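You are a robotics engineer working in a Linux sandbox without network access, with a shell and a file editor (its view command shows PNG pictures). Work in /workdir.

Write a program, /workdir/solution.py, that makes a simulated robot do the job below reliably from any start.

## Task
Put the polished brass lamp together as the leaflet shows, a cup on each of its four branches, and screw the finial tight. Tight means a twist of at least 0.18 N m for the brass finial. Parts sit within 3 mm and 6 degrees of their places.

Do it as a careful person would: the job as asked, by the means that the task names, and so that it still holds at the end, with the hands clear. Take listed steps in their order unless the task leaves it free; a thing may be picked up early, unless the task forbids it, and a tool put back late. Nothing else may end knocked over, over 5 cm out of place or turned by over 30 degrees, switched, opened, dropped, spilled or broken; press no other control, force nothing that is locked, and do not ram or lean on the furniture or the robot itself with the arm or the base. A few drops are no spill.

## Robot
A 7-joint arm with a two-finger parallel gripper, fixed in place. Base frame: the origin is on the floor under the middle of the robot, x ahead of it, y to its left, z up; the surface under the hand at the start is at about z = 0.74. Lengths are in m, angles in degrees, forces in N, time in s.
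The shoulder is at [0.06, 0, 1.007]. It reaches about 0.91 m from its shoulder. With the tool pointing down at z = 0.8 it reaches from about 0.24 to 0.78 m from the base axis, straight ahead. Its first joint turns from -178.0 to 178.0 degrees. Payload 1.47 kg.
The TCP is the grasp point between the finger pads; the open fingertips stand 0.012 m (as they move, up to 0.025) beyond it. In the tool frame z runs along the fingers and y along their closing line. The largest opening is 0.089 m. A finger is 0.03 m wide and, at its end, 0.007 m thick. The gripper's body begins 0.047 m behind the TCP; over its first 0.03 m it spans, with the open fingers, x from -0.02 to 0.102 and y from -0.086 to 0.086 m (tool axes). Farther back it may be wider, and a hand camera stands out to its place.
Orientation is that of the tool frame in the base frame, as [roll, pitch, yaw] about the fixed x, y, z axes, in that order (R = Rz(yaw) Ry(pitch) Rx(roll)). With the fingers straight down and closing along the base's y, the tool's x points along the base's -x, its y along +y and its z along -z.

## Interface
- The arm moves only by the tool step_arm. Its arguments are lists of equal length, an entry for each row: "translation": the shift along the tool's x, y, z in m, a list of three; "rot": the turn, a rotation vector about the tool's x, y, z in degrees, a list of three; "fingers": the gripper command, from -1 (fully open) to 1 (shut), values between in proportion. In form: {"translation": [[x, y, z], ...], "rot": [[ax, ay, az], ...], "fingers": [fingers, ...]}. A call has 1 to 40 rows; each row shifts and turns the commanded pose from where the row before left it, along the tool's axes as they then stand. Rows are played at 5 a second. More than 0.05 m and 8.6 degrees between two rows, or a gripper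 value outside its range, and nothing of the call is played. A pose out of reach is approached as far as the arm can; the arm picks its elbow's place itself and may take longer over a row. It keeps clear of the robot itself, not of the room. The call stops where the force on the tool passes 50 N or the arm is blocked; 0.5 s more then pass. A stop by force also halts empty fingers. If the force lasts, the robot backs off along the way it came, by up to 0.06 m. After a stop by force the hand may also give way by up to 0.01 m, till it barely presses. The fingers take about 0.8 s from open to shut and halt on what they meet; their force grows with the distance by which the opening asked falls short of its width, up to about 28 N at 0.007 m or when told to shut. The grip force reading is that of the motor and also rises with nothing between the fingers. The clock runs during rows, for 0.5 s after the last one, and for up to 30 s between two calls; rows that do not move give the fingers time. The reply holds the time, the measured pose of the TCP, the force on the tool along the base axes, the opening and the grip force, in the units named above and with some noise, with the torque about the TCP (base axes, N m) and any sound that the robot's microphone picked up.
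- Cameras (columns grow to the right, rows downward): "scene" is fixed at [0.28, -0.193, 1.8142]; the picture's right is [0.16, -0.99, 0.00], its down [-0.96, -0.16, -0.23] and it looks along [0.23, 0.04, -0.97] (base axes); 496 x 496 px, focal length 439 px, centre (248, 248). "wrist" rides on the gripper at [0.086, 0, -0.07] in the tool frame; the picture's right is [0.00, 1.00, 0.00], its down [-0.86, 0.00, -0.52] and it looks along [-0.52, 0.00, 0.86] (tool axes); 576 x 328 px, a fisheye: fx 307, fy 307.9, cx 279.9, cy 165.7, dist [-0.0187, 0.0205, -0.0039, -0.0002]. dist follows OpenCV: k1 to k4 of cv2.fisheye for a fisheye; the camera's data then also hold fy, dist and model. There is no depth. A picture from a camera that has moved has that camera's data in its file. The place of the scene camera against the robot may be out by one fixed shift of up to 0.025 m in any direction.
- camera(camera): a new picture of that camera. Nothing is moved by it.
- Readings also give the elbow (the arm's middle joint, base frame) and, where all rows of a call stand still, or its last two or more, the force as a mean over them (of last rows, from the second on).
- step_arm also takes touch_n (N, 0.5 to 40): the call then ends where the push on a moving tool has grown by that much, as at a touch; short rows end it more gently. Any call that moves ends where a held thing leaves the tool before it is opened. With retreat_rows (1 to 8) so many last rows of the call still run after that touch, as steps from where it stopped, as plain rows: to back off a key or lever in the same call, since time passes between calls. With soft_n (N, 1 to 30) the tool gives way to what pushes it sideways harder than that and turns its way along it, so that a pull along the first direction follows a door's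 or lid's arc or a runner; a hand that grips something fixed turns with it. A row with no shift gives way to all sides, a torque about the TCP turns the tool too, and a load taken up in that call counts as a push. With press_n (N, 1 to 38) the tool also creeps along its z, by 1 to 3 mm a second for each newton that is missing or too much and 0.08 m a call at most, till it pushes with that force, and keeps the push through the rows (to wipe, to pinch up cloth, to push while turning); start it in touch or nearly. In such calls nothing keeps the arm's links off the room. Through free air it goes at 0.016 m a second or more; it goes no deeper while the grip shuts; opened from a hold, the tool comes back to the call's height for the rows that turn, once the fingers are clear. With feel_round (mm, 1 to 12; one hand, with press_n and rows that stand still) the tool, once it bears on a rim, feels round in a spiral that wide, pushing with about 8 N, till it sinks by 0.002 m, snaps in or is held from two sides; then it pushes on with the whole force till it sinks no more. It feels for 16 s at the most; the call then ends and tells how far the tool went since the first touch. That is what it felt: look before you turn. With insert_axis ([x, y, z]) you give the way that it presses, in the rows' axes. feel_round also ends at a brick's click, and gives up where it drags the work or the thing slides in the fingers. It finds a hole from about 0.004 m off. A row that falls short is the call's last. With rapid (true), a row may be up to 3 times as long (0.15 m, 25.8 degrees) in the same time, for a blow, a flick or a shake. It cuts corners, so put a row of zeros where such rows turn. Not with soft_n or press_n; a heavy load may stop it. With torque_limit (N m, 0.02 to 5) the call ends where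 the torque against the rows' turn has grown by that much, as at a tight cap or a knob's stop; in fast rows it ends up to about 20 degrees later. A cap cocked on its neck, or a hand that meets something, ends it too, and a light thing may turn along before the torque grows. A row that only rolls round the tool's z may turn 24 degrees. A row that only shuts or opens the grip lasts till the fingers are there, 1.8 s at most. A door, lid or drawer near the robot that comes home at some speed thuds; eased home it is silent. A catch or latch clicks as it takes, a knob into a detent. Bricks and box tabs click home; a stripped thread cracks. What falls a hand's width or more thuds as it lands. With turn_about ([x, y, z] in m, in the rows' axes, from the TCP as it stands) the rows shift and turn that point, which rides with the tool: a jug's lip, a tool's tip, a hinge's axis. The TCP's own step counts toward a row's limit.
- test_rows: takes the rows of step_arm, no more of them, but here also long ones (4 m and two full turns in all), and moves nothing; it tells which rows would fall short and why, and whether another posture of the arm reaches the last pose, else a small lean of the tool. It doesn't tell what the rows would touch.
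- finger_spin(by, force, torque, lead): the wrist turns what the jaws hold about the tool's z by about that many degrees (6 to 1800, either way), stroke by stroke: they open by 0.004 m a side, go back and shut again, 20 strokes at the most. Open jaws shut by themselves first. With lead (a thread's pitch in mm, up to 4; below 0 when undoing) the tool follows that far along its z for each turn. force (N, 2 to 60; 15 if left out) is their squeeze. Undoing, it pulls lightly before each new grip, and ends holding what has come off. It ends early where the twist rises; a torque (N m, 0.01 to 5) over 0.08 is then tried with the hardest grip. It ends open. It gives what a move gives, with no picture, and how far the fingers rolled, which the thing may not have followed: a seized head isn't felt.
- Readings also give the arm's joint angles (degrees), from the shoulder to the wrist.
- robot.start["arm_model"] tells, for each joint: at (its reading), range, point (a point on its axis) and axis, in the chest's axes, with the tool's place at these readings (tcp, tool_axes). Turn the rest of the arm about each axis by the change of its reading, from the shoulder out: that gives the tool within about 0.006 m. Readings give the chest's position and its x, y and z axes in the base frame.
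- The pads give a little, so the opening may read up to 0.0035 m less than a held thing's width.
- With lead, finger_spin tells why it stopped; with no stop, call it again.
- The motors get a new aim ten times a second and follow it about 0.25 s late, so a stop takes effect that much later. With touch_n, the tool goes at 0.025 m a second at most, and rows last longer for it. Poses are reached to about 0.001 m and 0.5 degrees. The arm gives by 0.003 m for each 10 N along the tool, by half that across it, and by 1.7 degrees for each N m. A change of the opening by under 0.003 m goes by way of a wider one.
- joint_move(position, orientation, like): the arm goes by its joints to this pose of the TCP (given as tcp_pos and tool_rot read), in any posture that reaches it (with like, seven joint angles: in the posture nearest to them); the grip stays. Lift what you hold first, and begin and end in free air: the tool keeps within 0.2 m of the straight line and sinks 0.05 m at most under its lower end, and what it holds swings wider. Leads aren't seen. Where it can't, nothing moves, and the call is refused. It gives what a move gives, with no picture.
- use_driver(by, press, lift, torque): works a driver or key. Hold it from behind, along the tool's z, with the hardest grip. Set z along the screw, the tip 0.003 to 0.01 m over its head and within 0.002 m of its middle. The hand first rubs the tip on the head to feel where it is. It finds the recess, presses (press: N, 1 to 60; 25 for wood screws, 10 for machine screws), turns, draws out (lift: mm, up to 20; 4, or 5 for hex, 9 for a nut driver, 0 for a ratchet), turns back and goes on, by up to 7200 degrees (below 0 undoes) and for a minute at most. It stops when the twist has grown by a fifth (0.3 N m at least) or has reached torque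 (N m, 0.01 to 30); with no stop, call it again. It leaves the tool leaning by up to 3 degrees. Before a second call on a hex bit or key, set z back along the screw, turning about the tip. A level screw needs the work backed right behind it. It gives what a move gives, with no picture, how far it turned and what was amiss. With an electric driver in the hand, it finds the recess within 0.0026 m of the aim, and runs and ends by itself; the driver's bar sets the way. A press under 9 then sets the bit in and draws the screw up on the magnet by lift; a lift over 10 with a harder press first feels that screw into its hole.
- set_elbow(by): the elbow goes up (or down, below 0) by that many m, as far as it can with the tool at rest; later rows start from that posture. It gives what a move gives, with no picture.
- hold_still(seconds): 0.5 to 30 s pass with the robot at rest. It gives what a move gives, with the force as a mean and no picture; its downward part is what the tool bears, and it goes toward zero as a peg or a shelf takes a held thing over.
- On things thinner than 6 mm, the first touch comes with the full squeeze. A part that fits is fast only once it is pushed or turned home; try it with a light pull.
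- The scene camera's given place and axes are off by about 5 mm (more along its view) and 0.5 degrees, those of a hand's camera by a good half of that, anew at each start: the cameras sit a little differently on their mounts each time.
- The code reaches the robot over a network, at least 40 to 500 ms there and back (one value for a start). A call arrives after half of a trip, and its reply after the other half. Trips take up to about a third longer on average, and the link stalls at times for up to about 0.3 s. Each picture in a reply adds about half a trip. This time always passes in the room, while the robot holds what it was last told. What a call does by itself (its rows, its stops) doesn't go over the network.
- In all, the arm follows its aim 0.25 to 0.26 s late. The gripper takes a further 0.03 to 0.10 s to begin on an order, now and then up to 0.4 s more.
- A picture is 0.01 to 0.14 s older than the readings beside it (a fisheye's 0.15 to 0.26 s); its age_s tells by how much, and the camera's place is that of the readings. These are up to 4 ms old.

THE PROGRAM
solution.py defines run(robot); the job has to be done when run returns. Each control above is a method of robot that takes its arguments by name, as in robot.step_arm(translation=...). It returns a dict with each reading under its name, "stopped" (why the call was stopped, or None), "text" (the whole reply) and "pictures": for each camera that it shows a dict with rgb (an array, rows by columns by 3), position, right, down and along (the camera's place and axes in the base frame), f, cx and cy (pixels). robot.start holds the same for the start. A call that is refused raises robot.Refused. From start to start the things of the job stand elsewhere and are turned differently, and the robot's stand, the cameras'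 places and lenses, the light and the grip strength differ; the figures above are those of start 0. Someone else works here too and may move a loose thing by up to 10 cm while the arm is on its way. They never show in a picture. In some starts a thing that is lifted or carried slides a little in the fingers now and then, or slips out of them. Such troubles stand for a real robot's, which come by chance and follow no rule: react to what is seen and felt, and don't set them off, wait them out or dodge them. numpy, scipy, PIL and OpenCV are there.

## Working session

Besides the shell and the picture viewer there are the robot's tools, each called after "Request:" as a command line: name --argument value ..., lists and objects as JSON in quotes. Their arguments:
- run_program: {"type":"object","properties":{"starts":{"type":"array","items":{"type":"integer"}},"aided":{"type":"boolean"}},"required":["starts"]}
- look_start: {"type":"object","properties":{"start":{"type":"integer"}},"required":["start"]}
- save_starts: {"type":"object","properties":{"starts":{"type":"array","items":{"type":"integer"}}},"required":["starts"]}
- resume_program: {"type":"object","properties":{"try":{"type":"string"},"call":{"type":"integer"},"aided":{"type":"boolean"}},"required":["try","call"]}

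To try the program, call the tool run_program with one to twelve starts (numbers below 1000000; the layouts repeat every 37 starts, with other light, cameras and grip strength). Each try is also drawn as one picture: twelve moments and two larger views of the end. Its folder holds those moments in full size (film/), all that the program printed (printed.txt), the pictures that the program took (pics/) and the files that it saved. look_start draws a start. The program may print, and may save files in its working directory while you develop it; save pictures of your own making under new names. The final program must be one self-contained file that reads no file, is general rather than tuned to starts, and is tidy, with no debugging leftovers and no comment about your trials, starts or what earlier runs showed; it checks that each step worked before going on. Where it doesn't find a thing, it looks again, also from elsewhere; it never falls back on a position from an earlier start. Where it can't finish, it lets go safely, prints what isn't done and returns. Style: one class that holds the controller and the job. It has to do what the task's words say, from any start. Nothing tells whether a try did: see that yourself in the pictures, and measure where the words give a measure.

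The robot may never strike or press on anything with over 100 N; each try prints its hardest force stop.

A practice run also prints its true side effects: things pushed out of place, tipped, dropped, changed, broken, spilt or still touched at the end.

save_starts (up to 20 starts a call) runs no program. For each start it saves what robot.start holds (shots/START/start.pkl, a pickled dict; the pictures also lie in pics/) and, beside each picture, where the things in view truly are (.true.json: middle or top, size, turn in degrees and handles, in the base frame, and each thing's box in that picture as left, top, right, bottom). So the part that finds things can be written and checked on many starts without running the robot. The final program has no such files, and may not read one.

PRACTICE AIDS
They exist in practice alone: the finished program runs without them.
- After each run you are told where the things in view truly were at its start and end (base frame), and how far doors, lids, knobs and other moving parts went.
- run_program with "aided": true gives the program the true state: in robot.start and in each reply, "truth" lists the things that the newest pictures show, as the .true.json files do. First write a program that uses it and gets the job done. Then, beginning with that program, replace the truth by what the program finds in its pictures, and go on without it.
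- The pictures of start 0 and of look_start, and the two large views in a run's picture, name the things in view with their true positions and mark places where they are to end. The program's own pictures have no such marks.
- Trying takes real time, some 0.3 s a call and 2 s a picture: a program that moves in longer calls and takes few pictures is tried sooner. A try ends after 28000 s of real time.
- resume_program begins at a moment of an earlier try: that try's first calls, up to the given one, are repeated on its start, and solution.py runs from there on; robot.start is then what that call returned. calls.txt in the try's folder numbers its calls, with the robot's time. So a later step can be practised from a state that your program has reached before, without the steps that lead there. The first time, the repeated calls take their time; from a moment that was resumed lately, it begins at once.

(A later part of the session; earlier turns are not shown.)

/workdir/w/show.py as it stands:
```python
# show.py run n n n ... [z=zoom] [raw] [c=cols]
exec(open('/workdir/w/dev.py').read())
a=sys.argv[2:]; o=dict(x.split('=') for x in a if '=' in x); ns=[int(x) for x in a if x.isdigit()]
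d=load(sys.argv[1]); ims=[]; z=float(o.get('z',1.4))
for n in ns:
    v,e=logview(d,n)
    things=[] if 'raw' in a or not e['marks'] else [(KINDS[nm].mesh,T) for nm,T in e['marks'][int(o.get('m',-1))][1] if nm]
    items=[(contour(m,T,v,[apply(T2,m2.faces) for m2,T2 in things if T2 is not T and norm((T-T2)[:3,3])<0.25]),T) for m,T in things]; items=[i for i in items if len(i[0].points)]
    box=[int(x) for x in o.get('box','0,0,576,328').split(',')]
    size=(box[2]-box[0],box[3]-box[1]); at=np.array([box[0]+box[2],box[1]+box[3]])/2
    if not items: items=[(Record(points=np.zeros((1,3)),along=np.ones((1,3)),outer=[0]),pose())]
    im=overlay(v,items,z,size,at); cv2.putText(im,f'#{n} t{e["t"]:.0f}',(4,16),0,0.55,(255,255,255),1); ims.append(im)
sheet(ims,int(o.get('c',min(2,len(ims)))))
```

```bash
cd /workdir; grep -c sag runs/020*/printed.txt | tr '\n' ' '; grep -n "survey\|sight\|Trouble\|PICK" runs/021_start67/printed.txt | tail -22 | sed 's/  */ /g' | cut -c1-250; OMP_NUM_THREADS=1 python w/show.py 021_start67 210 227 raw z=1.5 c=2; cp w/m0.png w/m1.png;  OMP_NUM_THREADS=1 python w/show.py 021_start63 142 143 144 145 raw z=1.5 c=2; python - <<'EOF'
import cv2,numpy as np
cv2.imwrite('/workdir/w/m0.png',np.vstack([cv2.imread('/workdir/w/m1.png'),cv2.imread('/workdir/w/m0.png')]))
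EOF
```

```text
runs/020_start37/printed.txt:0 runs/020_start41/printed.txt:1 runs/020_start43/printed.txt:4 runs/020_start44/printed.txt:8 runs/020_start45/printed.txt:0 runs/020_start46/printed.txt:0 runs/020_start47/printed.txt:1 runs/020_start48/printed.txt:1 runs/020_start49/printed.txt:0 runs/020_start51/printed.txt:0 runs/020_start54/printed.txt:0 runs/020_start60/printed.txt:0 316:== 1498.7 PICK branch [ 577.6 -515.1 759.4] ln4.2 hd14 grip 7 pitch 14 cost 2.64 [-43.41 0.74 -0.21 8.38 -5.45 56.98]
317: 1529.4 #223 sight branch [ 577.4 -515.2 759.4] ln4.2 hd13 q[56] | true lamp branch d[-0.4 -0.4 1.3] tilt 4 
319: 1533.3 #224 sight branch [ 577.5 -514.9 759.4] ln4.2 hd13 q[62] | true lamp branch d[-0.3 -0.1 1.3] tilt 4 
345:== 1579.9 PICK branch [ 460.7 -500. 759.4] ln4.2 hd-81 grip 7 pitch 4 cost 0.29 [-52.36 0.66 -0.22 0. -0. -28.28]
346: 1606.5 #232 sight branch [ 460.8 -499.4 759.4] ln4.2 hd-80 q[62] | true lamp branch d[-0.1 0.8 1.3] tilt 4 
348: 1609.7 #233 sight branch [ 460.9 -499.5 759.4] ln4.2 hd-81 q[55] | true lamp branch d[-0.2 0.7 1.3] tilt 4 
377:== 1660.5 PICK branch [ 530.9 -390.6 785.6] ln4.1 hd39 grip 7 pitch 3 cost 0.76 [-37.36 0.62 -0.19 -0.61 -2.61 76.81]
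378: 1696.7 #241 sight branch [ 531.7 -389.5 787.5] ln4.0 hd39 q[22] | true lamp branch d[-13.6 -11.7 7.7] tilt 30 
380: 1699.7 #242 sight branch [ 532.2 -389.4 786.1] ln2.5 hd40 q[19] | true lamp branch d[-16.4 -13.3 4.4] tilt 19 EXC
381:Trouble: the branch is not where it was seen
398: 1765.1 #258 survey small dish 381,-201 0 q73; cup 528,-643 0 q54; cup 284,-530 0 q70; cup 280,-645 0 q60; cup 309,-408 0 q73; finial 468,-222 86 q57; branch 579,-349 3 q25; slim stem 295,198 0 q69 
399:== 1765.1 PICK branch [ 608.1 -318. 786. ] ln3.3 hd-132 grip 7 pitch 3 cost 0.77 [ -32.34 0.63 -0.19 -0.18 -0.98 -100.21]
400: 1800.5 #259 sight branch [ 611.4 -318. 783.5] ln7.3 hd-135 q[18] | true lamp branch d[-1. -0.5 3. ] tilt 30 EXC
401:Trouble: the branch is not where it was seen
418: 1874.5 #279 survey small dish 380,-201 0 q72; cup 528,-643 0 q55; cup 280,-645 0 q58; cup 284,-530 0 q68; cup 308,-409 0 q73; finial 468,-222 86 q59; branch 579,-349 3 q25; slim stem 295,197 0 q68 
419:== 1874.5 PICK branch [ 607.4 -317.4 786.1] ln3.4 hd-132 grip 7 pitch -25 cost 1.30 [-32.93 0.63 -0.19 27.68 -4.19 -98.96]
420: 1915.8 #280 sight branch [ 615.9 -316.5 782.2] ln6.1 hd-137 q[17] | true lamp branch d[2.5 2. 2.4] tilt 30 EXC
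421:Trouble: the branch is not where it was seen
438: 1991.7 #298 survey small dish 380,-201 0 q75; cup 528,-643 0 q56; cup 280,-645 0 q61; cup 284,-530 0 q64; cup 308,-409 0 q68; finial 468,-222 86 q65; branch 580,-348 3 q25; slim stem 295,198 0 q67 
439:== 1991.7 PICK branch [ 609.4 -317.6 786.2] ln3.1 hd-133 grip 7 pitch -3 cost 1.07 [-32.24 0.63 -0.19 -0.15 -0.77 79.1 ]
440: 2032.2 #299 sight branch [ 606.9 -320.7 781.8] ln0.3 hd-136 q[20] | true lamp branch d[-6. -2. 5.] tilt 30 
442:Trouble: the hand met something on its way to the branch
```

View /workdir/w/m0.png

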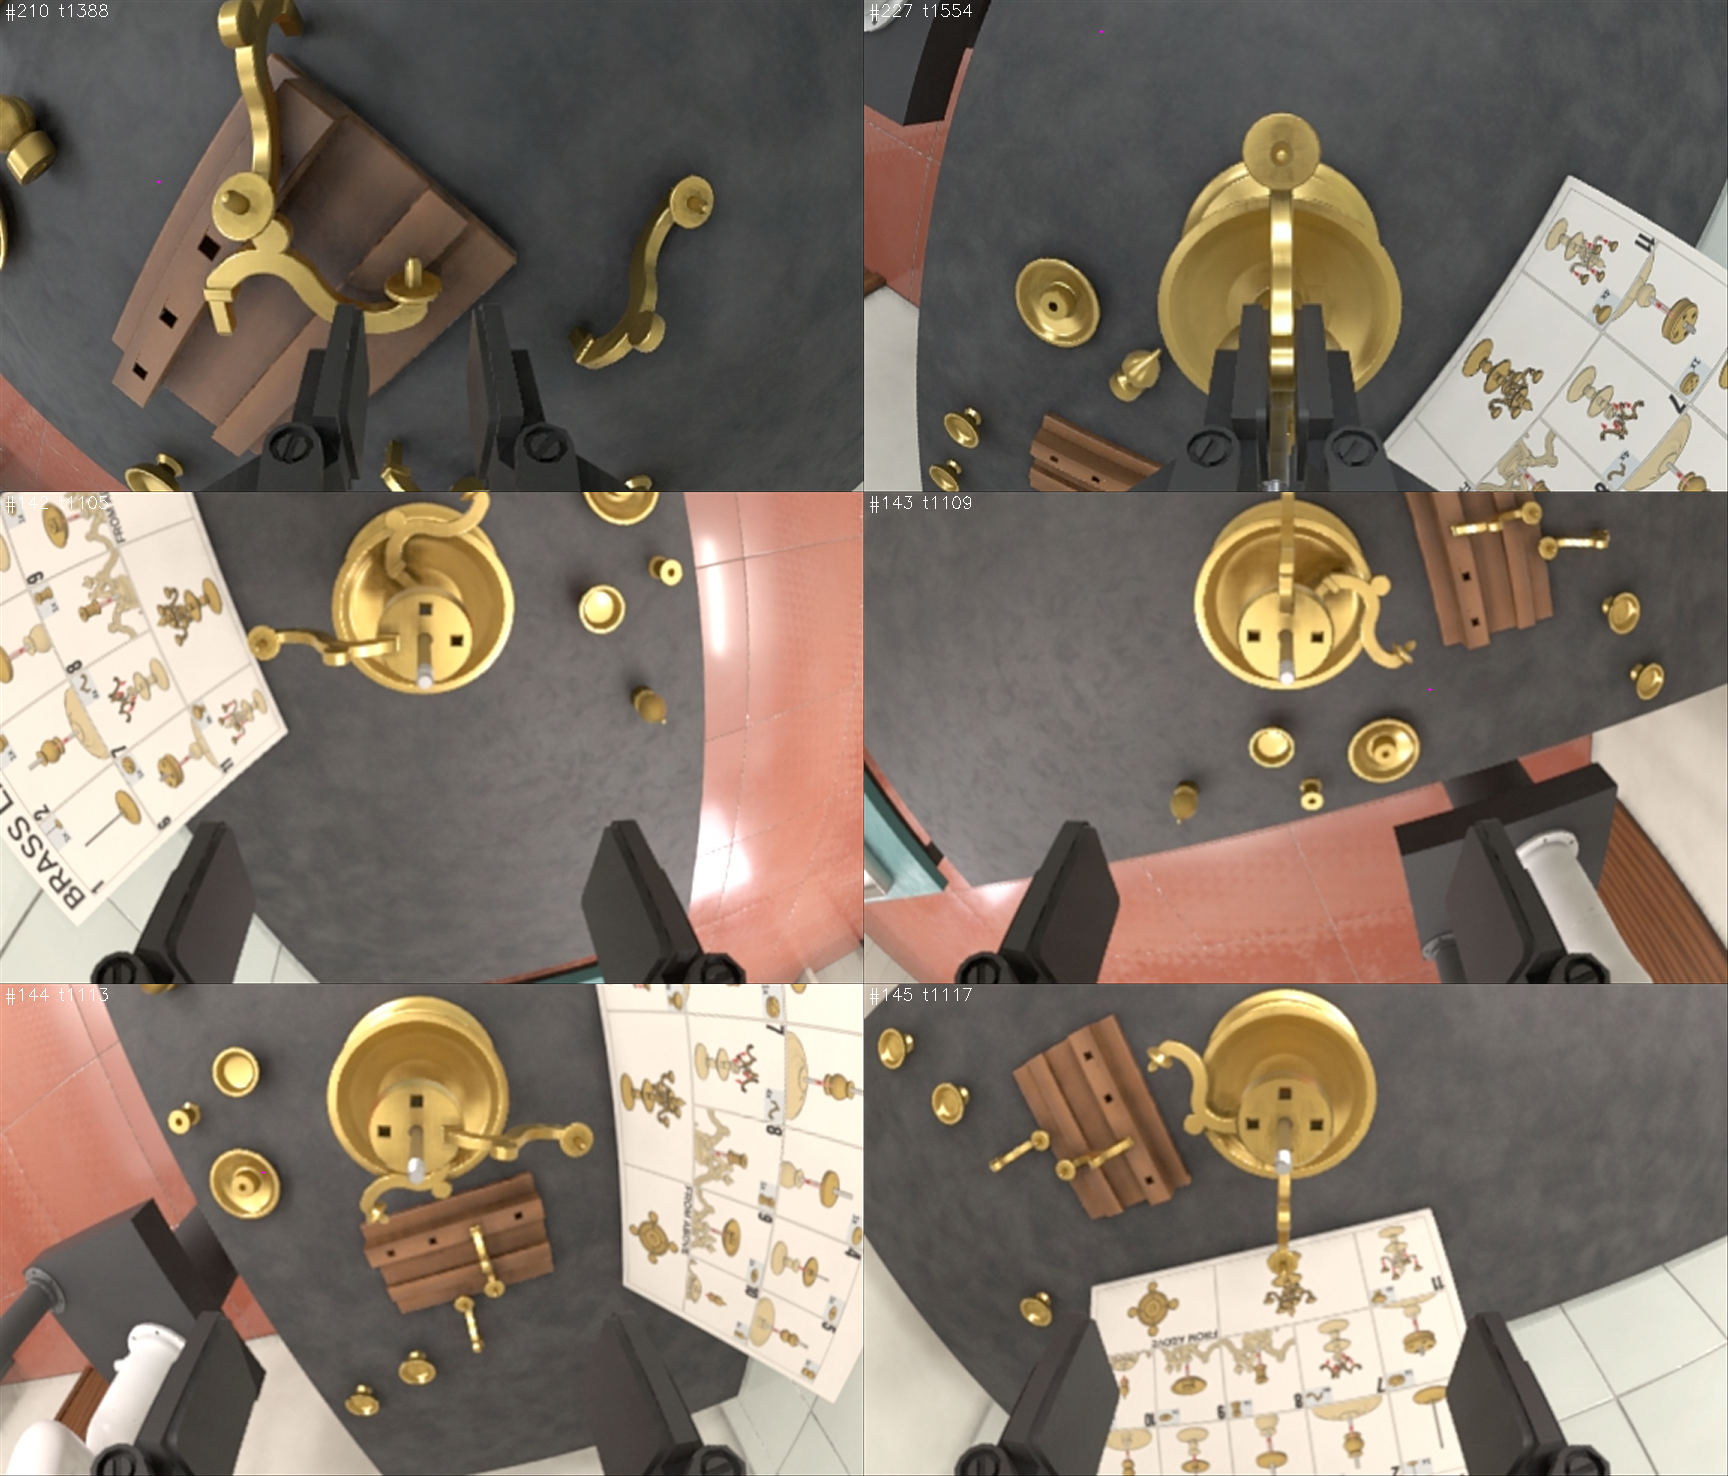

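```bash
cd /workdir; cat w/build.sh; wc -l w/src/*; cat w/src/a_geometry.py w/src/b_shapes.py w/src/c_parts.py
```

```text
#!/bin/bash
cd /workdir; cat w/src/[a-h]_*.py > solution.py; [ "$1" = final ] || cat w/debug.py >> solution.py; [ "$1" = drops ] && cat w/drops.py >> solution.py; python -c "import ast;ast.parse(open('solution.py').read())" && wc -l solution.py
   86 w/src/a_geometry.py
   57 w/src/b_shapes.py
   91 w/src/c_parts.py
  239 w/src/d_vision.py
  174 w/src/e_search.py
  130 w/src/f_arm.py
  257 w/src/g_plan.py
  571 w/src/h_job.py
 1605 total
"""Assemble the brass lamp: find the parts with the hand camera, stack them on the rod,
plug in the branches, screw the finial tight and set a cup on each branch.

Poses are 4 x 4 matrices in the base frame, lengths are in m (shape tables: mm), angles in degrees.
"""
import itertools
import time
from collections import Counter
from types import SimpleNamespace as Record

import cv2
import numpy as np
from scipy import ndimage
from scipy.optimize import linear_sum_assignment
from scipy.spatial import ConvexHull, cKDTree
from scipy.spatial.transform import Rotation

MM = 0.001
X, Y, Z = np.eye(3)


# ---------------------------------------------------------------- geometry

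def norm(v):
    return np.sqrt(dot(v, v))


def unit(v):
    return v / np.maximum(norm(v), 1e-12)[..., None]


def dot(a, b):
    return np.einsum('...i,...i->...', a, b)


def wrap(angle):
    return (angle + 180) % 360 - 180


def heading(v):
    return np.degrees(np.arctan2(v[1], v[0]))


def pose(rotation=np.eye(3), place=(0, 0, 0)):
    T = np.eye(4)
    T[:3, :3], T[:3, 3] = rotation, place
    return T


def shift(by):
    return pose(place=by)


def turn(axis, angle=1.0, about=(0, 0, 0)):
    """Rotation by the vector axis * angle about a point."""
    R = cv2.Rodrigues(np.radians(np.asarray(axis, float) * angle))[0]
    return pose(R, about - R @ about)


def inverse(T):
    return pose(T[:3, :3].T, -T[:3, :3].T @ T[:3, 3])


def apply(T, points):
    return np.asarray(points) @ T[:3, :3].T + T[:3, 3]


def rotation_vector(R):
    return Rotation.from_matrix(R[:3, :3]).as_rotvec(degrees=True)


def apart(A, B):
    """Distance and angle between two poses."""
    cosine = (np.sum(A[:3, :3] * B[:3, :3]) - 1) / 2
    return norm(A[:3, 3] - B[:3, 3]), np.degrees(np.arccos(np.clip(cosine, -1, 1)))


def lean(T):
    """Angle between a pose's z axis and the vertical."""
    return np.degrees(np.arccos(np.clip(T[2, 2], -1, 1)))


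def without(things, gone):
    return [thing for thing in things if all(thing is not g for g in gone)]


# ---------------------------------------------------------------- shapes

def loft(loops):
    """Closed surface through a row of loops (mm): its triangles, and its edges as
    rows of start, end and the normals of the two faces that meet there."""
    v = np.asarray(loops, float) * MM
    v = np.concatenate([0 * v[:1] + v[0].mean(0), v, 0 * v[:1] + v[-1].mean(0)])
    w = np.roll(v, -1, 1)
    n = unit(np.cross(w[1:] - v[:-1], v[1:] - w[:-1]))
    faces = np.concatenate([np.stack([v[:-1], w[:-1], w[1:]], 2), np.stack([v[:-1], w[1:], v[1:]], 2)])
    edges = np.concatenate([np.stack([v[1:-1], w[1:-1], n[:-1], n[1:]], 2),
                            np.stack([v[:-1], v[1:], n, np.roll(n, 1, 1)], 2)])
    return Record(faces=faces.reshape(-1, 3, 3), edges=edges.reshape(-1, 4, 3))


def lathe(profile, sides=32):
    """Body of revolution about z from (radius, height) pairs."""
    a = np.arange(sides) * 2 * np.pi / sides
    grow = 1 + (np.pi / sides) ** 2 / 3
    return loft([np.c_[r * grow * np.cos(a), r * grow * np.sin(a), z + 0 * a] for r, z in profile])


def box(x, y, z):
    return loft([[(x[0], y[0], h), (x[1], y[0], h), (x[1], y[1], h), (x[0], y[1], h)] for h in z])


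def band(stations, half):
    """Flat bar in the x-z plane from rows of x, z of its upper and x, z of its lower edge."""
    return loft([[(c, -half, d), (c, half, d), (a, half, b), (a, -half, b)] for a, b, c, d in stations])


def placed(mesh, T):
    edges = mesh.edges @ T[:3, :3].T
    edges[:, :2] += T[:3, 3]
    return Record(faces=apply(T, mesh.faces), edges=edges)


def joined(meshes):
    return Record(faces=np.concatenate([m.faces for m in meshes]), edges=np.concatenate([m.edges for m in meshes]))


def assembly(parts):
    return joined([placed(part.kind.mesh, part.pose) for part in parts])


def cloud(mesh, spacing):
    """Points spread over a mesh's surface."""
    sides = mesh.faces[:, 1:] - mesh.faces[:, :1]
    area = norm(np.cross(sides[:, 0], sides[:, 1])) / 2
    rng = np.random.default_rng(0)
    which = rng.choice(len(area), int(6 * area.sum() / spacing ** 2) + 1, p=area / area.sum())
    uv = rng.random((len(which), 2))
    uv = np.where(uv.sum(1, keepdims=True) > 1, 1 - uv, uv)
    points = np.r_[mesh.edges[:, 0], mesh.faces[which, 0] + np.einsum('nk,nki->ni', uv, sides[which])]
    return points[np.unique(np.round(points / spacing), axis=0, return_index=True)[1]]


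# ---------------------------------------------------------------- the things of the job

def make_kind(mesh, rests, grips=(), round=True, plain=True, rises=(0,)):
    """A kind of part. Rests are the ways it lies still, rises the heights over the table at which it may do so.
    A plain one is the same at any turn about its axis."""
    corners = mesh.edges[:, 0]
    middle = (corners.min(0) + corners.max(0)) / 2
    rests = [R @ shift(-middle) for R in rests]
    rests = [shift(-Z * apply(R, corners)[:, 2].min()) @ R for R in rests]
    return Record(mesh=mesh, points=cloud(mesh, 1.5 * MM), shell=cloud(mesh, 3.5 * MM), middle=middle, rests=rests,
                  radius=max(norm(apply(R, corners)[:, :2]).max() for R in rests), height=corners[:, 2].max(),
                  weight=8.3e4 * np.linalg.det(mesh.faces).sum() / 6, grips=grips, round=round, plain=plain, rises=rises)


def make_grip(width, contact, depth, closing=Y, cost=0, play=12, approach=None):
    """Where the pads meet a part, how wide it is there, how far the fingertips go past that point, and by how much
    the open fingers are wider (mm). Grips with a cost only serve to move a part on the table, and those with an
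    approach hold only if the fingers point along it."""
    return Record(width=width * MM, opened=(width + play) * MM, contact=np.multiply(contact, MM), depth=depth * MM,
                  closing=closing, cost=cost, approach=approach)


def make_part(name, T, goal=None):
    """A part at a pose. Once on the lamp it has a goal there, and a record of how it was last seen to sit."""
    return Record(name=name, kind=KINDS[name], pose=T, goal=goal, seen=goal is None, askew=False, retries=0)


def turned_part(profile, width, contact, depth, lying=(), bore=4.7, sides=32, marks=(), grips=()):
    """A round part with a bore, gripped across a width at the height of contact."""
    radius, top = profile[-1]
    hole = [(bore, top), (bore, top - 8)] if radius > 10 else []
    mesh = joined([lathe([(bore, 8), (bore, 0), *profile, *hole], sides), *marks])
    return make_kind(mesh, [turn(Y, a) for a in (0, *lying, 180)], [make_grip(width, contact * Z, depth), *grips],
                     plain=not marks)


def branch_part():
    """A branch: the origin is where its peg leaves the shoulder, and x points to the cup's pin."""
    arm = band([(-3, 5.1, 7.6, 5.1), (-2.4, 9.1, 8.9, 5.8), (5.7, 16, 13.3, 9.4), (13, 20.5, 17.3, 11.5),
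                (21.9, 22.3, 21.9, 12.3), (30.9, 20.8, 26.9, 11.7), (38.4, 15.7, 31.3, 8.8), (43.1, 8.4, 34.6, 3.5),
                (46.4, 2.5, 39.1, -3.9), (52.1, -2.1, 46.9, -10.5), (58.2, -4.4, 56.2, -14.1),
                (64.5, -4.8, 65.8, -14.6), (70, -3.6, 74.5, -12.5), (72.6, -1.8, 80.6, -8.7),
                (73, -0.7, 82.8, -4.5), (73.1, 0.7, 82.8, 0.7)], 3.24)
    knob = placed(lathe([(7.15, -3.24), (7.15, 3.24)], 20), shift(np.array([26.9, 0, 27]) * MM) @ turn(X, 90))
    peg = loft([[(-w, -w, z), (w, -w, z), (w, w, z), (-w, w, z)] for w, z in [(2.4, -18.1), (3.5, -16.4), (3.5, 0.5)]])
    plate = lathe([(5.7, 0), (10, 4.9), (10.5, 5.9), (2.9, 6.1), (2.9, 13.5), (1.2, 17)], 20)
    mesh = joined([arm, knob, peg, box((-4.7, 8.1), (-4.65, 4.65), (0, 5.4)), placed(plate, shift(CUP_SEAT * [1, 0, 0]))])
    rests = [turn(Y, 4.2), turn(Y, -3.5) @ turn(X, 90.7), turn(Y, -3.5) @ turn(X, -90.7)]
    grips = [make_grip(6.5, (24, 0, 19), 11), make_grip(71.3, (55.3, 0, 19.8), 5.5, turn(Y, 28)[:3, 0], approach=Y),
             make_grip(21, (77.9, 0, 5.5), 7, X, 0.5, 8), make_grip(14.3, (27.4, 0, 30), 5, turn(Y, 10)[:3, 0], 1, 8),
             make_grip(11.5, (39, 0, 5), 4, turn(Y, -37)[:3, 0], 1.5), make_grip(7, (0, 0, -9), 3.5, X, 1.5, 8)]
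    return make_kind(mesh, rests, grips, round=False, plain=False, rises=(0, 0.008, 0.016, 0.028))


TABLE = 0.74
LOW_THINGS, CARRYING_LEVEL = TABLE + 0.068, TABLE + 0.083
FOOT_TOP, ROD_TOP, THREAD = 34 * MM, 245 * MM, 7.3 * MM
SOCKET, PEG, PIN = 18.5 * MM, 18.1 * MM, 11 * MM
CUP_SEAT = np.array([77.9, 0, 6]) * MM
KINDS = {
    'foot': make_kind(lathe([(74.3, 0), (74.8, 6.6), (71.4, 9.3), (65.2, 12.5), (44.3, 18.5), (37.3, 24.3), (21.5, 29.2),
                         (19, 34.2), (3.8, 34), (3.8, 243), (3, 245)], 64), [pose()]),
    'vase stem': turned_part([(16.9, 0), (17.2, 4), (11.6, 7.4), (20.2, 16.6), (21.2, 21.7), (19.9, 27.9), (11, 40.5),
                              (15.1, 46)], 42.5, 21.7, 14, lying=(78, 103)),
    'collar': turned_part([(19.9, 0), (27.7, 4.3), (28, 11.9), (15.7, 16)], 56, 8, 7, lying=(88,)),
    'large dish': turned_part([(31, 0), (55.1, 6.6), (66.3, 15.2), (60.5, 16.5), (58, 12), (54, 9), (45, 7), (13.4, 4.9),
                               (11.7, 22.9), (12.6, 26)], 26, 19, 7.5, sides=64),
    'beaded stem': turned_part([(11.9, 0), (16.2, 7.9), (15.9, 11), (10.2, 19.3), (16.2, 27.8), (15.9, 31.3), (12.1, 38)],
                               32.5, 29, 12, lying=(90,)),
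    'branch ring': turned_part([(23.1, 0), (28.8, 2.9), (27.1, 10.4), (28.8, 15.6), (27, 20)], 57, 10, 8.5, lying=(90,),
                               marks=[placed(box((14.8, 22.2), (-3.7, 3.7), (19, 20.05)), turn(Z, a)) for a in range(0, 360, 90)]),
    'branch': branch_part(),
    'slim stem': turned_part([(11.8, 0), (12.1, 3.8), (8.9, 6.3), (8.7, 23.6), (11.3, 26.9), (12.1, 30)],
                             24, 28.5, 7.5, lying=(90,)),
    'small dish': turned_part([(19.7, 0), (32.3, 6.1), (39, 12.7), (40, 15.7), (36.2, 15.7), (34, 10), (30, 6.5), (13.3, 5),
                               (11.7, 17.3), (12.6, 20)], 25.5, 15, 7, sides=48),
    'finial': turned_part([(13.6, 0), (14, 15.3), (8.4, 19.2), (15.2, 26.7), (15.9, 32.8), (13.4, 39.8), (4.2, 52), (1.8, 60)],
                          32, 31, 14, lying=(86,), bore=4),
    'cup': turned_part([(8.9, 0), (11.1, 1.7), (7.1, 8), (7.7, 12.3), (18, 17.7), (20.2, 21.6), (22.6, 28.2), (23.1, 29),
                        (20.4, 29), (16, 21), (8, 19)], 46, 28.5, 15, lying=(65.6,), bore=3.5,
                       grips=[make_grip(22.2, 1.7 * Z, 7, cost=1.5)]),
}
RACK_SOCKETS = np.array([(-31.5, y, 32) for y in (-69, -23, 23, 69)]) * MM
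RACK = joined([box((-65, 65), (-95, 95), (0, 10)), box((-43, -20), (-95, 95), (9, 32)), box((21, 42), (-95, 95), (9, 17))])
LEAFLET = loft([[(0, y, 0), (139, y, 265), (192, y, 0)] for y in (-211, 211)])
ROBOT_BASE = placed(lathe([(65, 0), (65, 330)]), shift([0.06, 0, TABLE]))
STEPS = ['vase stem', 'collar', 'large dish', 'beaded stem', 'branch ring', *['branch'] * 4,
         'slim stem', 'small dish', 'finial', *['cup'] * 4]
OUTER_PARTS = ('branch', 'finial', 'cup')
```

```bash
cd /workdir; cat w/src/d_vision.py w/src/e_search.py
```

```text
# ---------------------------------------------------------------- vision

def table_colour(pictures):
    """Colour of the grey table, the commonest dark and dull thing in view."""
    pixels = np.concatenate([cv2.blur(p['rgb'], (5, 5))[:200:4, ::4].reshape(-1, 3) for p in pictures]).astype(float)
    light = pixels.mean(1)
    return np.median(pixels[(np.ptp(pixels, axis=1) < 0.4 * light) & (light < np.median(light))], 0)


def glare(rgb, brass):
    """Mask of the small white patches that border on brass: lights mirrored in it."""
    count, labels = cv2.connectedComponents(cv2.dilate(np.uint8(rgb.min(2) > 205), np.ones((3, 3))))
    rims = ndimage.maximum_filter(labels, 5) * (labels == 0)
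    share = np.bincount(rims.flat, brass.flat, count) / (np.bincount(rims.flat, minlength=count) + 1)
    return ((share > 0.25) & (np.bincount(labels.flat) < 1500))[labels]


def make_view(picture, grey, fingers):
    """A hand-camera picture with its colours balanced and sorted by material, and the fingers' mesh in it."""
    colour = cv2.GaussianBlur((picture['rgb'] * grey.mean() / grey).astype(np.float32), (0, 0), 0.7)
    red, green, blue = colour.transpose(2, 0, 1)
    light = colour.mean(2) / np.float32(grey.mean())
    brass = np.clip(((green - 0.4 * red - 0.6 * blue) / (green + 20) - 0.04) / 0.12, 0, 1) * (red > 0.9 * green)
    brass[glare(picture['rgb'], brass)] = 1
    wood = np.clip(((red - green) / (red + 20) - 0.07) / 0.06, 0, 1) * (1 - brass)
    paper = np.clip((light - 1.7) / 0.4, 0, 1) * (1 - wood)
    layers = np.dstack([colour, brass])
    slope = np.dstack([cv2.Scharr(layers, -1, 1, 0, scale=1 / 32), cv2.Scharr(layers, -1, 0, 1, scale=1 / 32)])
    axes = Rotation.from_matrix(np.transpose([picture['right'], picture['down'], picture['along']])).as_matrix()
    view = Record(given=pose(axes, picture['position']), lens=np.array([picture['f'], picture['fy']]),
                  centre=np.array([picture['cx'], picture['cy']]), dist=picture['dist'], fingers=fingers.faces,
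                  light=light, brass=brass, wood=wood, paper=paper, slope=slope, free=np.ones_like(brass))
    set_mount(view, np.zeros(7))
    cover(view, fingers, 3)
    return view


def set_mount(view, mount):
    """Correct a view for the camera's shift, turn (radians) and relative error of focal length."""
    view.camera = view.given @ shift(mount[:3]) @ turn(np.degrees(mount[3:6]))
    view.focal = view.lens * (1 + mount[6])


def silhouette(view, mesh, margin=0):
    """Mask of the pixels that a mesh covers, grown by a margin."""
    mask = np.zeros(view.brass.shape, np.uint8)
    w = np.linspace(0, 1, 6)[:-1, None, None, None]
    rims = (mesh.faces * (1 - w) + np.roll(mesh.faces, -1, 1) * w).transpose(1, 2, 0, 3).reshape(len(mesh.faces), -1, 3)
    for rim in np.round(project(view, rims) * 4).astype(np.int32):
        cv2.fillPoly(mask, [rim], 1, shift=2)
    return cv2.dilate(mask, np.ones((2 * margin + 1,) * 2, np.uint8))


def cover(view, mesh, margin=2):
    """Mark the pixels of a mesh as accounted for."""
    view.free = view.free * (1 - silhouette(view, mesh, margin))


def project(view, points):
    """Pixels of base-frame points in a fisheye picture."""
    c = (points - view.camera[:3, 3]) @ view.camera[:3, :3]
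    r = np.maximum(np.hypot(c[..., 0], c[..., 1]), 1e-9)
    angle = np.minimum(np.arctan2(r, c[..., 2]), 1.5)
    bent = angle * np.polyval([*view.dist[::-1], 1], angle ** 2)
    return view.centre + view.focal * c[..., :2] * (bent / r)[..., None]


def in_frame(view, pixels, margin=2):
    return ((pixels > margin) & (pixels < np.array(view.brass.shape[::-1]) - 1 - margin)).all(-1)


def sample(image, pixels):
    """Values of an image at an (n, m, 2) array of pixels, 0 outside it."""
    return cv2.remap(image, pixels.astype(np.float32), None, cv2.INTER_LINEAR)


def nearness(faces, eye, points):
    """For each line of sight: the point's distance over that of the first face hit, 0 for no hit."""
    v = faces - eye
    normal = np.cross(v[:, 1] - v[:, 0], v[:, 2] - v[:, 0])
    volume = dot(normal, v[:, 0])
    v, normal, volume = (a[volume < -1e-15] for a in (v, normal, volume))
    corners, rays = unit(v), points - eye
    middle = unit(corners.sum(1))
    i, j = np.nonzero(middle @ unit(rays).T >= dot(corners, middle[:, None]).min(1, initial=1)[:, None])
    hit = (dot(np.cross(v, np.roll(v, -1, 1))[i], rays[j][:, None]) <= 0).all(1)
    result = np.zeros(len(points))
    np.maximum.at(result, j[hit], (dot(normal[i], rays[j]) / volume[i])[hit])
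    return result


def contour(mesh, T, view, others=(), count=250):
    """Points on the edges of a mesh that a view shows, in the mesh's frame, with the edges'
    directions (the body lies to their left) and whether they are on its outline."""
    eye = apply(inverse(T), view.camera[:3, 3])
    a, b, n1, n2 = mesh.edges.transpose(1, 0, 2)
    front1, front2 = dot(eye - a, n1) > 0, dot(eye - a, n2) > 0
    keep = np.flatnonzero((front1 != front2) | (front1 & (dot(n1, n2) < 0.55)))
    keep = keep[dot(np.cross(n1[keep], n2[keep]), (b - a)[keep]) < 0]
    a, along, rim = a[keep], (b - a)[keep], (front1 != front2)[keep]
    across = np.cross(unit(a - eye), along) / norm(a - eye)[:, None]
    ends = np.cumsum(norm(across)) * view.focal[0]
    step = max(2.0, ends[-1] / (2 * count))
    s = np.arange(step / 2, ends[-1], step)
    i = np.searchsorted(ends, s)
    t = 1 - (ends[i] - s) / (norm(across[i]) * view.focal[0])
    points, rim = a[i] + t[:, None] * along[i], rim[i]
    side = np.sign(dot(across[i], (n1 + n2)[keep][i]))[:, None]
    probes = points + unit(across[i]) * side * rim[:, None] * 0.4 * MM
    near = nearness(mesh.faces, eye, probes)
    seen = (near < 1 + MM / norm(points - eye)) & in_frame(view, project(view, apply(T, points)))
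    other = nearness(np.concatenate([view.fingers, *others]), view.camera[:3, 3], apply(T, probes))
    seen &= other < 1.01
    near = np.maximum(near, other)
    return Record(points=points[seen], along=(unit(along[i]) * side)[seen], outer=(rim & (near == 0))[seen], step=step)


def contour_pixels(line, T, view):
    """Pixels of a contour and its outward normals in the picture."""
    pixels = project(view, apply(T, line.points))
    tangent = unit(project(view, apply(T, line.points + 0.1 * MM * line.along)) - pixels)
    return pixels, np.c_[-tangent[:, 1], tangent[:, 0]]


def find_edges(view, pixels, normals, outer, reach):
    """Offset along each normal to the likeliest edge in the picture, and how clear that edge is (0 to 1)."""
    s = np.arange(-reach - 1, reach + 1.1, 0.5)
    spots = pixels[:, None] + normals[:, None] * s[:, None]
    slope = sample(view.slope, spots).reshape(len(pixels), len(s), 2, 4)
    across = np.einsum('nsdc,nd->nsc', slope, normals)
    along = np.einsum('nsdc,nd->nsc', slope, normals[:, ::-1] * [1, -1])
    strength = norm(across[..., :3])
    clear = strength / (strength + 4) * strength ** 2 / (strength ** 2 + 3 * norm(along[..., :3]) ** 2 + 1e-9)
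    fading = ndimage.maximum_filter1d(np.clip(-across[..., 3] / 0.1, 0, 1), 5, axis=1)
    merit = clear * np.where(outer[:, None], 0.35 + 0.65 * fading, 1) * np.exp(-0.7 * (s / reach) ** 2)
    peak = (strength[:, 1:-1] >= strength[:, :-2]) & (strength[:, 1:-1] > strength[:, 2:])
    rows = np.arange(len(pixels))
    k = np.argmax(merit[:, 1:-1] * peak, 1) + 1
    before, at, after = strength[rows, k - 1], strength[rows, k], strength[rows, k + 1]
    fine = 0.25 * (after - before) / np.maximum(2 * at - before - after, 1e-6)
    return s[k] + np.clip(fine, -0.25, 0.25), clear[rows, k] * peak[rows, k - 1]


def edge_terms(line, T, view, reach):
    """Residuals (px) and weights of a contour, its base-frame points, and each residual's gradient by its point."""
    pixels, normals = contour_pixels(line, T, view)
    offset, clear = find_edges(view, pixels, normals, line.outer, reach)
    points = apply(T, line.points)
    gradient = dot(project(view, points[:, None] + 0.1 * MM * np.eye(3)) - pixels[:, None], normals[:, None]) / (0.1 * MM)
    weight = clear * np.where(line.outer, 1, 0.6) / (1 + (offset / (0.25 * reach)) ** 2)
    return Record(offset=offset, clear=clear, weight=weight, points=points, gradient=gradient)


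def fit(mesh, T, views, slack, reaches=(8, 5, 3, 2), others=(), axes=np.eye(3), pivot=None):
    """Move a mesh onto the edges that the views show. The slack tells how far its pose may be out:
    three shifts (mm) and three turns about the given axes through the pivot."""
    prior = 1 / np.r_[np.multiply(slack[:3], MM), np.radians(slack[3:])] ** 2
    pivot = mesh.faces.mean((0, 1)) if pivot is None else pivot
    moved = np.zeros(6)
    for reach in reaches:
        centre = apply(T, pivot)
        H, g = np.diag(prior), -prior * moved
        for view in views:
            line = contour(mesh, T, view, others)
            if len(line.points) > 5:
                e = edge_terms(line, T, view, reach)
                J = np.c_[e.gradient @ axes, np.cross(e.points - centre, e.gradient) @ axes]
                H, g = H + J.T @ (J * e.weight[:, None]), g + J.T @ (e.weight * e.offset)
        step = np.linalg.solve(H, g)
        moved += step
        T = shift(axes @ step[:3]) @ turn(axes @ np.degrees(step[3:]), 1, centre) @ T
    return T


def agreement(mesh, T, views, others=(), sides=1.0):
    """How well the views bear out a brass mesh at a pose (0 to 1), and the length of edge (px) that they show.
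    Edges that run up the picture count by the weight given for sides."""
    marks, length = 0, 0
    for view in views:
        line = contour(mesh, T, view, others)
        if len(line.points) > 5:
            pixels, normals = contour_pixels(line, T, view)
            offset, clear = find_edges(view, pixels, normals, line.outer, 3)
            inside = sample(view.brass, pixels[:, None] - normals[:, None] * [[1.5], [3]]).max(1)
            weight = line.step * np.interp(abs(normals[:, 1]), (0.1, 0.5), (sides, 1))
            marks += weight @ (clear * np.exp(-(offset / 1.2) ** 2) * (0.3 + 0.7 * inside))
            length += weight.sum()
    return marks / (length + 10), length


def refit_held(hold, tool, view, others, doubt=False):
    """Pose of a part in the fingers, and how well a view bears it out. It is taken to have slid only where that
    fits clearly better, and a flat one, whose turn is hard to see edge-on, to have turned only in doubt."""
    mesh, T, contact = hold.kind.mesh, tool @ hold.pose, hold.grip.contact

    def refit(guess, slack, reaches):
        guess = fit(mesh, guess, [view], slack, reaches, others, tool[:3, :3], contact)
        return guess, agreement(mesh, guess, [view], others, 0.15)[0]

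    best = refit(T, (1, 0.5, 1, 1, 1, 1) if hold.kind.round else (0.2, 0.4, 0.2, 0.5, 0.15, 0.5), (4, 3, 2))
    bar, down = max(best[1] + (0.03 if hold.kind.round else 0.07), 0.3), unit(tool[2, 1] * tool[:3, 1] - Z)
    guesses = [(shift(down * by * MM) @ T, (0.2, 0.4, 1, 0.5, 0.15, 0.5), (5, 3, 2)) for by in (2.5, 5, 7.5)]
    if hold.grip.width > 0.01 or doubt or best[1] < 0.15:
        guesses += [(shift(tool[:3, :3] @ (x, 0, z) * MM) @ turn(tool[:3, 1], angle, apply(T, contact)) @ T,
                     (2, 0.5, 3, 1.5, 3, 1.5), (9, 5, 3, 2))
                    for x, z in [(0, 0), (0, 5), (0, -4), (4, 2), (-4, 2), (0, 10)] for angle in (0, -10, 10)]
    for guess in guesses:
        if best[1] > 0.55:
            break
        guess, quality = refit(*guess)
        if (merit := quality - 0.005 * apart(guess, T)[1]) > bar:
            best, bar = (guess, quality), merit
    return best


def calibrate(mount, sightings, reach):
    """One step of the joint fit of the camera's mount and the places of things that stand on the table.
    Sightings pair each such thing with the views that show it."""
    prior = 1 / np.array([3 * MM] * 3 + [0.006] * 3 + [0.006]) ** 2
    H = np.diag(np.r_[prior, np.full(2 * len(sightings), 1 / 0.01 ** 2)])
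    g = np.r_[-prior * mount, np.zeros(2 * len(sightings))]
    for k, (part, views) in enumerate(sightings):
        index = np.r_[:7, 7 + 2 * k, 8 + 2 * k]
        for view in views:
            set_mount(view, mount)
            line = contour(part.kind.mesh, part.pose, view)
            if len(line.points) > 5:
                e = edge_terms(line, part.pose, view, reach)
                pixels, normals = contour_pixels(line, part.pose, view)
                R, eye = view.camera[:3, :3], view.camera[:3, 3]
                J = np.c_[-e.gradient @ R, -np.cross(e.points - eye, e.gradient) @ R,
                          dot(pixels - view.centre, normals), e.gradient[:, :2]]
                H[np.ix_(index, index)] += J.T @ (J * e.weight[:, None])
                g[index] += J.T @ (e.weight * e.offset)
    step = np.linalg.solve(H, g)
    for (part, _), by in zip(sightings, step[7:].reshape(-1, 2)):
        part.pose = shift([*by, 0]) @ part.pose
    return mount + step[:7]

# ---------------------------------------------------------------- finding things

def level_grid(xs, ys, z):
    return np.stack(np.broadcast_arrays(xs[:, None], ys[None], z), -1)


def overhead(views, material, grid):
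    """Share of the views that show a material at each point of a grid."""
    total, weights = 0, 0
    for view in views:
        pixels = project(view, grid)
        weight = sample(view.free, pixels) * np.exp(-(norm(grid - view.camera[:3, 3]) / 0.6) ** 4)
        total, weights = total + weight * sample(getattr(view, material), pixels), weights + weight
    return total / (weights + 0.05)


def find_fixture(views, material, footprint):
    """Pose of the rack or the leaflet, from a rectangle (mm) of its material with bare table around it."""
    xs, ys, cell = np.arange(-0.1, 1.3, 0.005), np.arange(-0.9, 0.9, 0.005), 0.005
    image = (2 * overhead(views, material, level_grid(xs, ys, TABLE + 0.005)) - 1).astype(np.float32)
    (x0, x1), (y0, y1) = np.multiply(footprint, MM)
    half = int(np.hypot(x1, y1) / cell) + 8
    local = level_grid(*[np.arange(-half, half + 1) * cell] * 2, 0)
    found = []
    for yaw in range(0, 360, 4):
        x, y, _ = apply(turn(Z, -yaw), local).transpose(2, 0, 1)
        gap = np.maximum(np.maximum(x0 - x, x - x1), np.maximum(y0 - y, y - y1))
        template = ((-0.03 < gap) & (gap < 0)) * 1.0 - ((0 < gap) & (gap < 0.03) & (x < x1))
        score = cv2.filter2D(image, -1, template.astype(np.float32), borderType=cv2.BORDER_REPLICATE)
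        i, j = np.unravel_index(score.argmax(), score.shape)
        found.append((score[i, j], shift([xs[i], ys[j], TABLE]) @ turn(Z, yaw)))
    return max(found, key=lambda f: f[0])[1]


def find_leaflet(views):
    return placed(LEAFLET, find_fixture(views, 'paper', ((0, 100), (-211, 211))))


def find_rack(views):
    """The rack, turned so that its sockets fall on dark spots."""
    T = find_fixture(views, 'wood', ((-65, 65), (-95, 95)))
    close = best_views(views, T[:3, 3])
    poses = [fit(RACK, T @ turn(Z, a), close, (10, 10, 0.01, 0.01, 0.01, 4), (8, 5, 3)) for a in (0, 180)]
    return placed(RACK, min(poses, key=lambda T: sum(
        sample(cv2.erode(v.light, np.ones((3, 3))), project(v, apply(T, RACK_SOCKETS))[None]).sum() for v in close)))


def large_discs(views, count=3):
    """Middles of the widest patches of brass on the table."""
    grid = level_grid(np.arange(0.1, 1, 0.004), np.arange(-0.8, 0.8, 0.004), TABLE + 0.008)
    radius = norm(level_grid(*[np.arange(-22, 23) * 0.004] * 2, 0))
    score = cv2.filter2D(overhead(views, 'brass', grid), -1, (radius < 0.075) - 0.5 * (radius < 0.088))
    for _ in range(count):
        middle = grid[np.unravel_index(score.argmax(), score.shape)]
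        score[norm(grid - middle) < 0.1] = -np.inf
        yield np.array([*middle[:2], TABLE])


def best_views(views, point, count=4):
    """The nearest views in which a point and its surroundings are not hidden."""
    ring = point + np.array([[0, 0, 0], X, -X, Y, -Y]) * 0.025
    merit = np.array([sample(v.free, project(v, ring)[None]).mean() / norm(v.camera[:3, 3] - point) ** 2 for v in views])
    return [views[i] for i in np.argsort(-merit)[:count] if merit[i] > 0.3 * merit.max()]


def rough_pose(kind, rest, views, seed, window=18, cell=2 * MM):
    """The pose near a seed in which a kind's silhouettes cover the most brass and the least else, with its score."""
    half = int(kind.radius / cell) + 12
    span = np.arange(-half - window, half + window + 1) * cell
    grid = level_grid(seed[0] + span, seed[1] + span, seed[2])
    images = [sample(v.free * (2 * v.brass - 1), project(v, grid)) for v in views]
    cells = level_grid(*[np.arange(2.0 * window + 1)] * 2, 0)[..., :2]
    best = (-np.inf, None)
    for yaw in range(0, 360, 10 if not kind.round else 20 if 10 < lean(rest) < 170 else 360):
        T = shift([*seed[:2], TABLE]) @ turn(Z, yaw) @ rest
        points, scores = apply(T, kind.points), 0
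        for view, image in zip(views, images):
            eye = view.camera[:3, 3]
            shadow = eye[:2] + (points[:, :2] - eye[:2]) * ((seed[2] - eye[2]) / (points[:, 2:] - eye[2]))
            index = np.round((shadow - seed[:2]) / cell).astype(int) + half
            template = np.zeros((2 * half + 1,) * 2, np.float32)
            template[tuple(index[((index >= 0) & (index <= 2 * half)).all(1)].T)] = 1
            match = cv2.matchTemplate(image, template, cv2.TM_CCORR)
            slant = (seed - eye)[:2] / (eye - seed)[2] / cell
            scores += np.array([sample(match, (cells + slant * rise)[..., ::-1]) for rise in kind.rises]) / len(views)
        k, i, j = np.unravel_index(scores.argmax(), scores.shape)
        if scores[k, i, j] > best[0]:
            best = (scores[k, i, j], shift([(i - window) * cell, (j - window) * cell, kind.rises[k]]) @ T)
    return best


def settle(kind, T, views, others=(), reaches=(6, 4, 3, 2)):
    """Refine the pose of a loose part. One that is not square on the table may be propped on something."""
    spin = 0.05 if kind.plain and abs(T[2, 2]) > 0.99 else 10
    if not kind.round or np.greater(apart(T, rested(kind, T)), (MM, 1)).any():
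        T = fit(kind.mesh, T, views, (5, 5, 3, 6, 6, spin), reaches, others, pivot=kind.middle)
        if np.greater(apart(T, rested(kind, T)), (5 * MM, 4)).any():
            return T
    return fit(kind.mesh, rested(kind, T), views, (5, 5, 0.02, 0.05, 0.05, spin), reaches, others, pivot=kind.middle)


def nearest_rest(kind, T):
    return min(kind.rests, key=lambda R: abs(lean(R) - lean(T)) if kind.round else norm(R[2, :3] - T[2, :3]))


def rested(kind, T):
    """The nearest pose in which a part lies still on the table."""
    rest = nearest_rest(kind, T)
    if kind.round and 10 < lean(rest) < 170:
        rest = rest @ turn(Z, heading(rest[2]) - heading(T[2]))
    return shift([*apply(T, kind.middle)[:2], TABLE]) @ turn(Z, heading((T @ inverse(rest))[:, 0])) @ rest


def identify(names, views, seed):
    """What the brass at a seed may be: for the likely kinds, the best pose and the evidence for it."""
    found, most = {}, 25
    for lying in (False, True):
        if any(f.quality > 0.5 for f in found.values()):
            break
        rough = [(*rough_pose(KINDS[name], rest, views, seed), name) for name in names
                 for rest in KINDS[name].rests if (10 < lean(rest) < 170) == lying]
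        rough.sort(key=lambda r: -r[0])
        for score, T, name in rough[:6]:
            most = max(most, score)
            if score > 0.7 * most:
                kind = KINDS[name]
                if name == 'branch ring':
                    T = max((T @ turn(Z, a) for a in range(0, 90, 15)), key=lambda T: agreement(kind.mesh, T, views)[0])
                T = settle(kind, T, views)
                quality, length = agreement(kind.mesh, T, views)
                evidence = (quality - 0.2) * length * (0.8 if kind.round and lean(T) > 10 else 1)
                if name not in found or evidence > found[name].evidence:
                    found[name] = Record(**vars(make_part(name, T)), quality=quality, evidence=evidence, cover=score)
    return {name: f for name, f in found.items() if f.cover > 0.7 * most and f.evidence > 0}


def find_parts(views, names):
    """Account for the brass in the views, the largest patch first. Yields the candidates for each thing found."""
    xs, ys = np.arange(-0.2, 1.05, 0.003), np.arange(-0.9, 0.9, 0.003)
    grids = [level_grid(xs, ys, TABLE + z) for z in (0.008, 0.028)]
    share = np.array([overhead(views, 'brass', grid) for grid in grids])
    for _ in range(40):
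        labels, count = ndimage.label(ndimage.maximum_filter(share.max(0), 3) > 0.6)
        areas = np.bincount(labels[share.max(0) > 0.6], minlength=1)
        if areas.max() < 12:
            return
        patch = labels == areas.argmax()
        inner = ndimage.distance_transform_edt(patch)
        seed = np.mean(grids, 0)[inner > 0.7 * inner.max()].mean(0)
        distance = norm((grids[0] - seed)[..., :2])
        close = best_views(views, seed, 3)
        found = identify(names, close, seed) if close else {}
        if not found:
            share[:, patch & (distance < 0.05)] = 0
            continue
        yield found
        best = max(found.values(), key=lambda f: f.evidence)
        for view in views:
            cover(view, placed(best.kind.mesh, best.pose))
        near = np.ix_((distance < 0.12).any(1), (distance < 0.12).any(0))
        for layer, grid in zip(share, grids):
            layer[near] = np.minimum(layer[near], overhead(views, 'brass', grid[near]))


def name_parts(things, wanted):
    """Give the wanted names to the things that fit them best. The others are kept as nameless obstacles."""
    parts = [max(found.values(), key=lambda f: f.evidence) for found in things]
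    merit = np.array([[found[name].evidence / best.evidence + found[name].quality if name in found else -1 for name in wanted]
                      for found, best in zip(things, parts)]).reshape(len(things), len(wanted))
    names = {i: wanted[j] for i, j in zip(*linear_sum_assignment(-merit)) if merit[i, j] > 0.6}
    return [things[i][names[i]] if i in names else Record(name=None, kind=part.kind, pose=part.pose)
            for i, part in enumerate(parts)]
```

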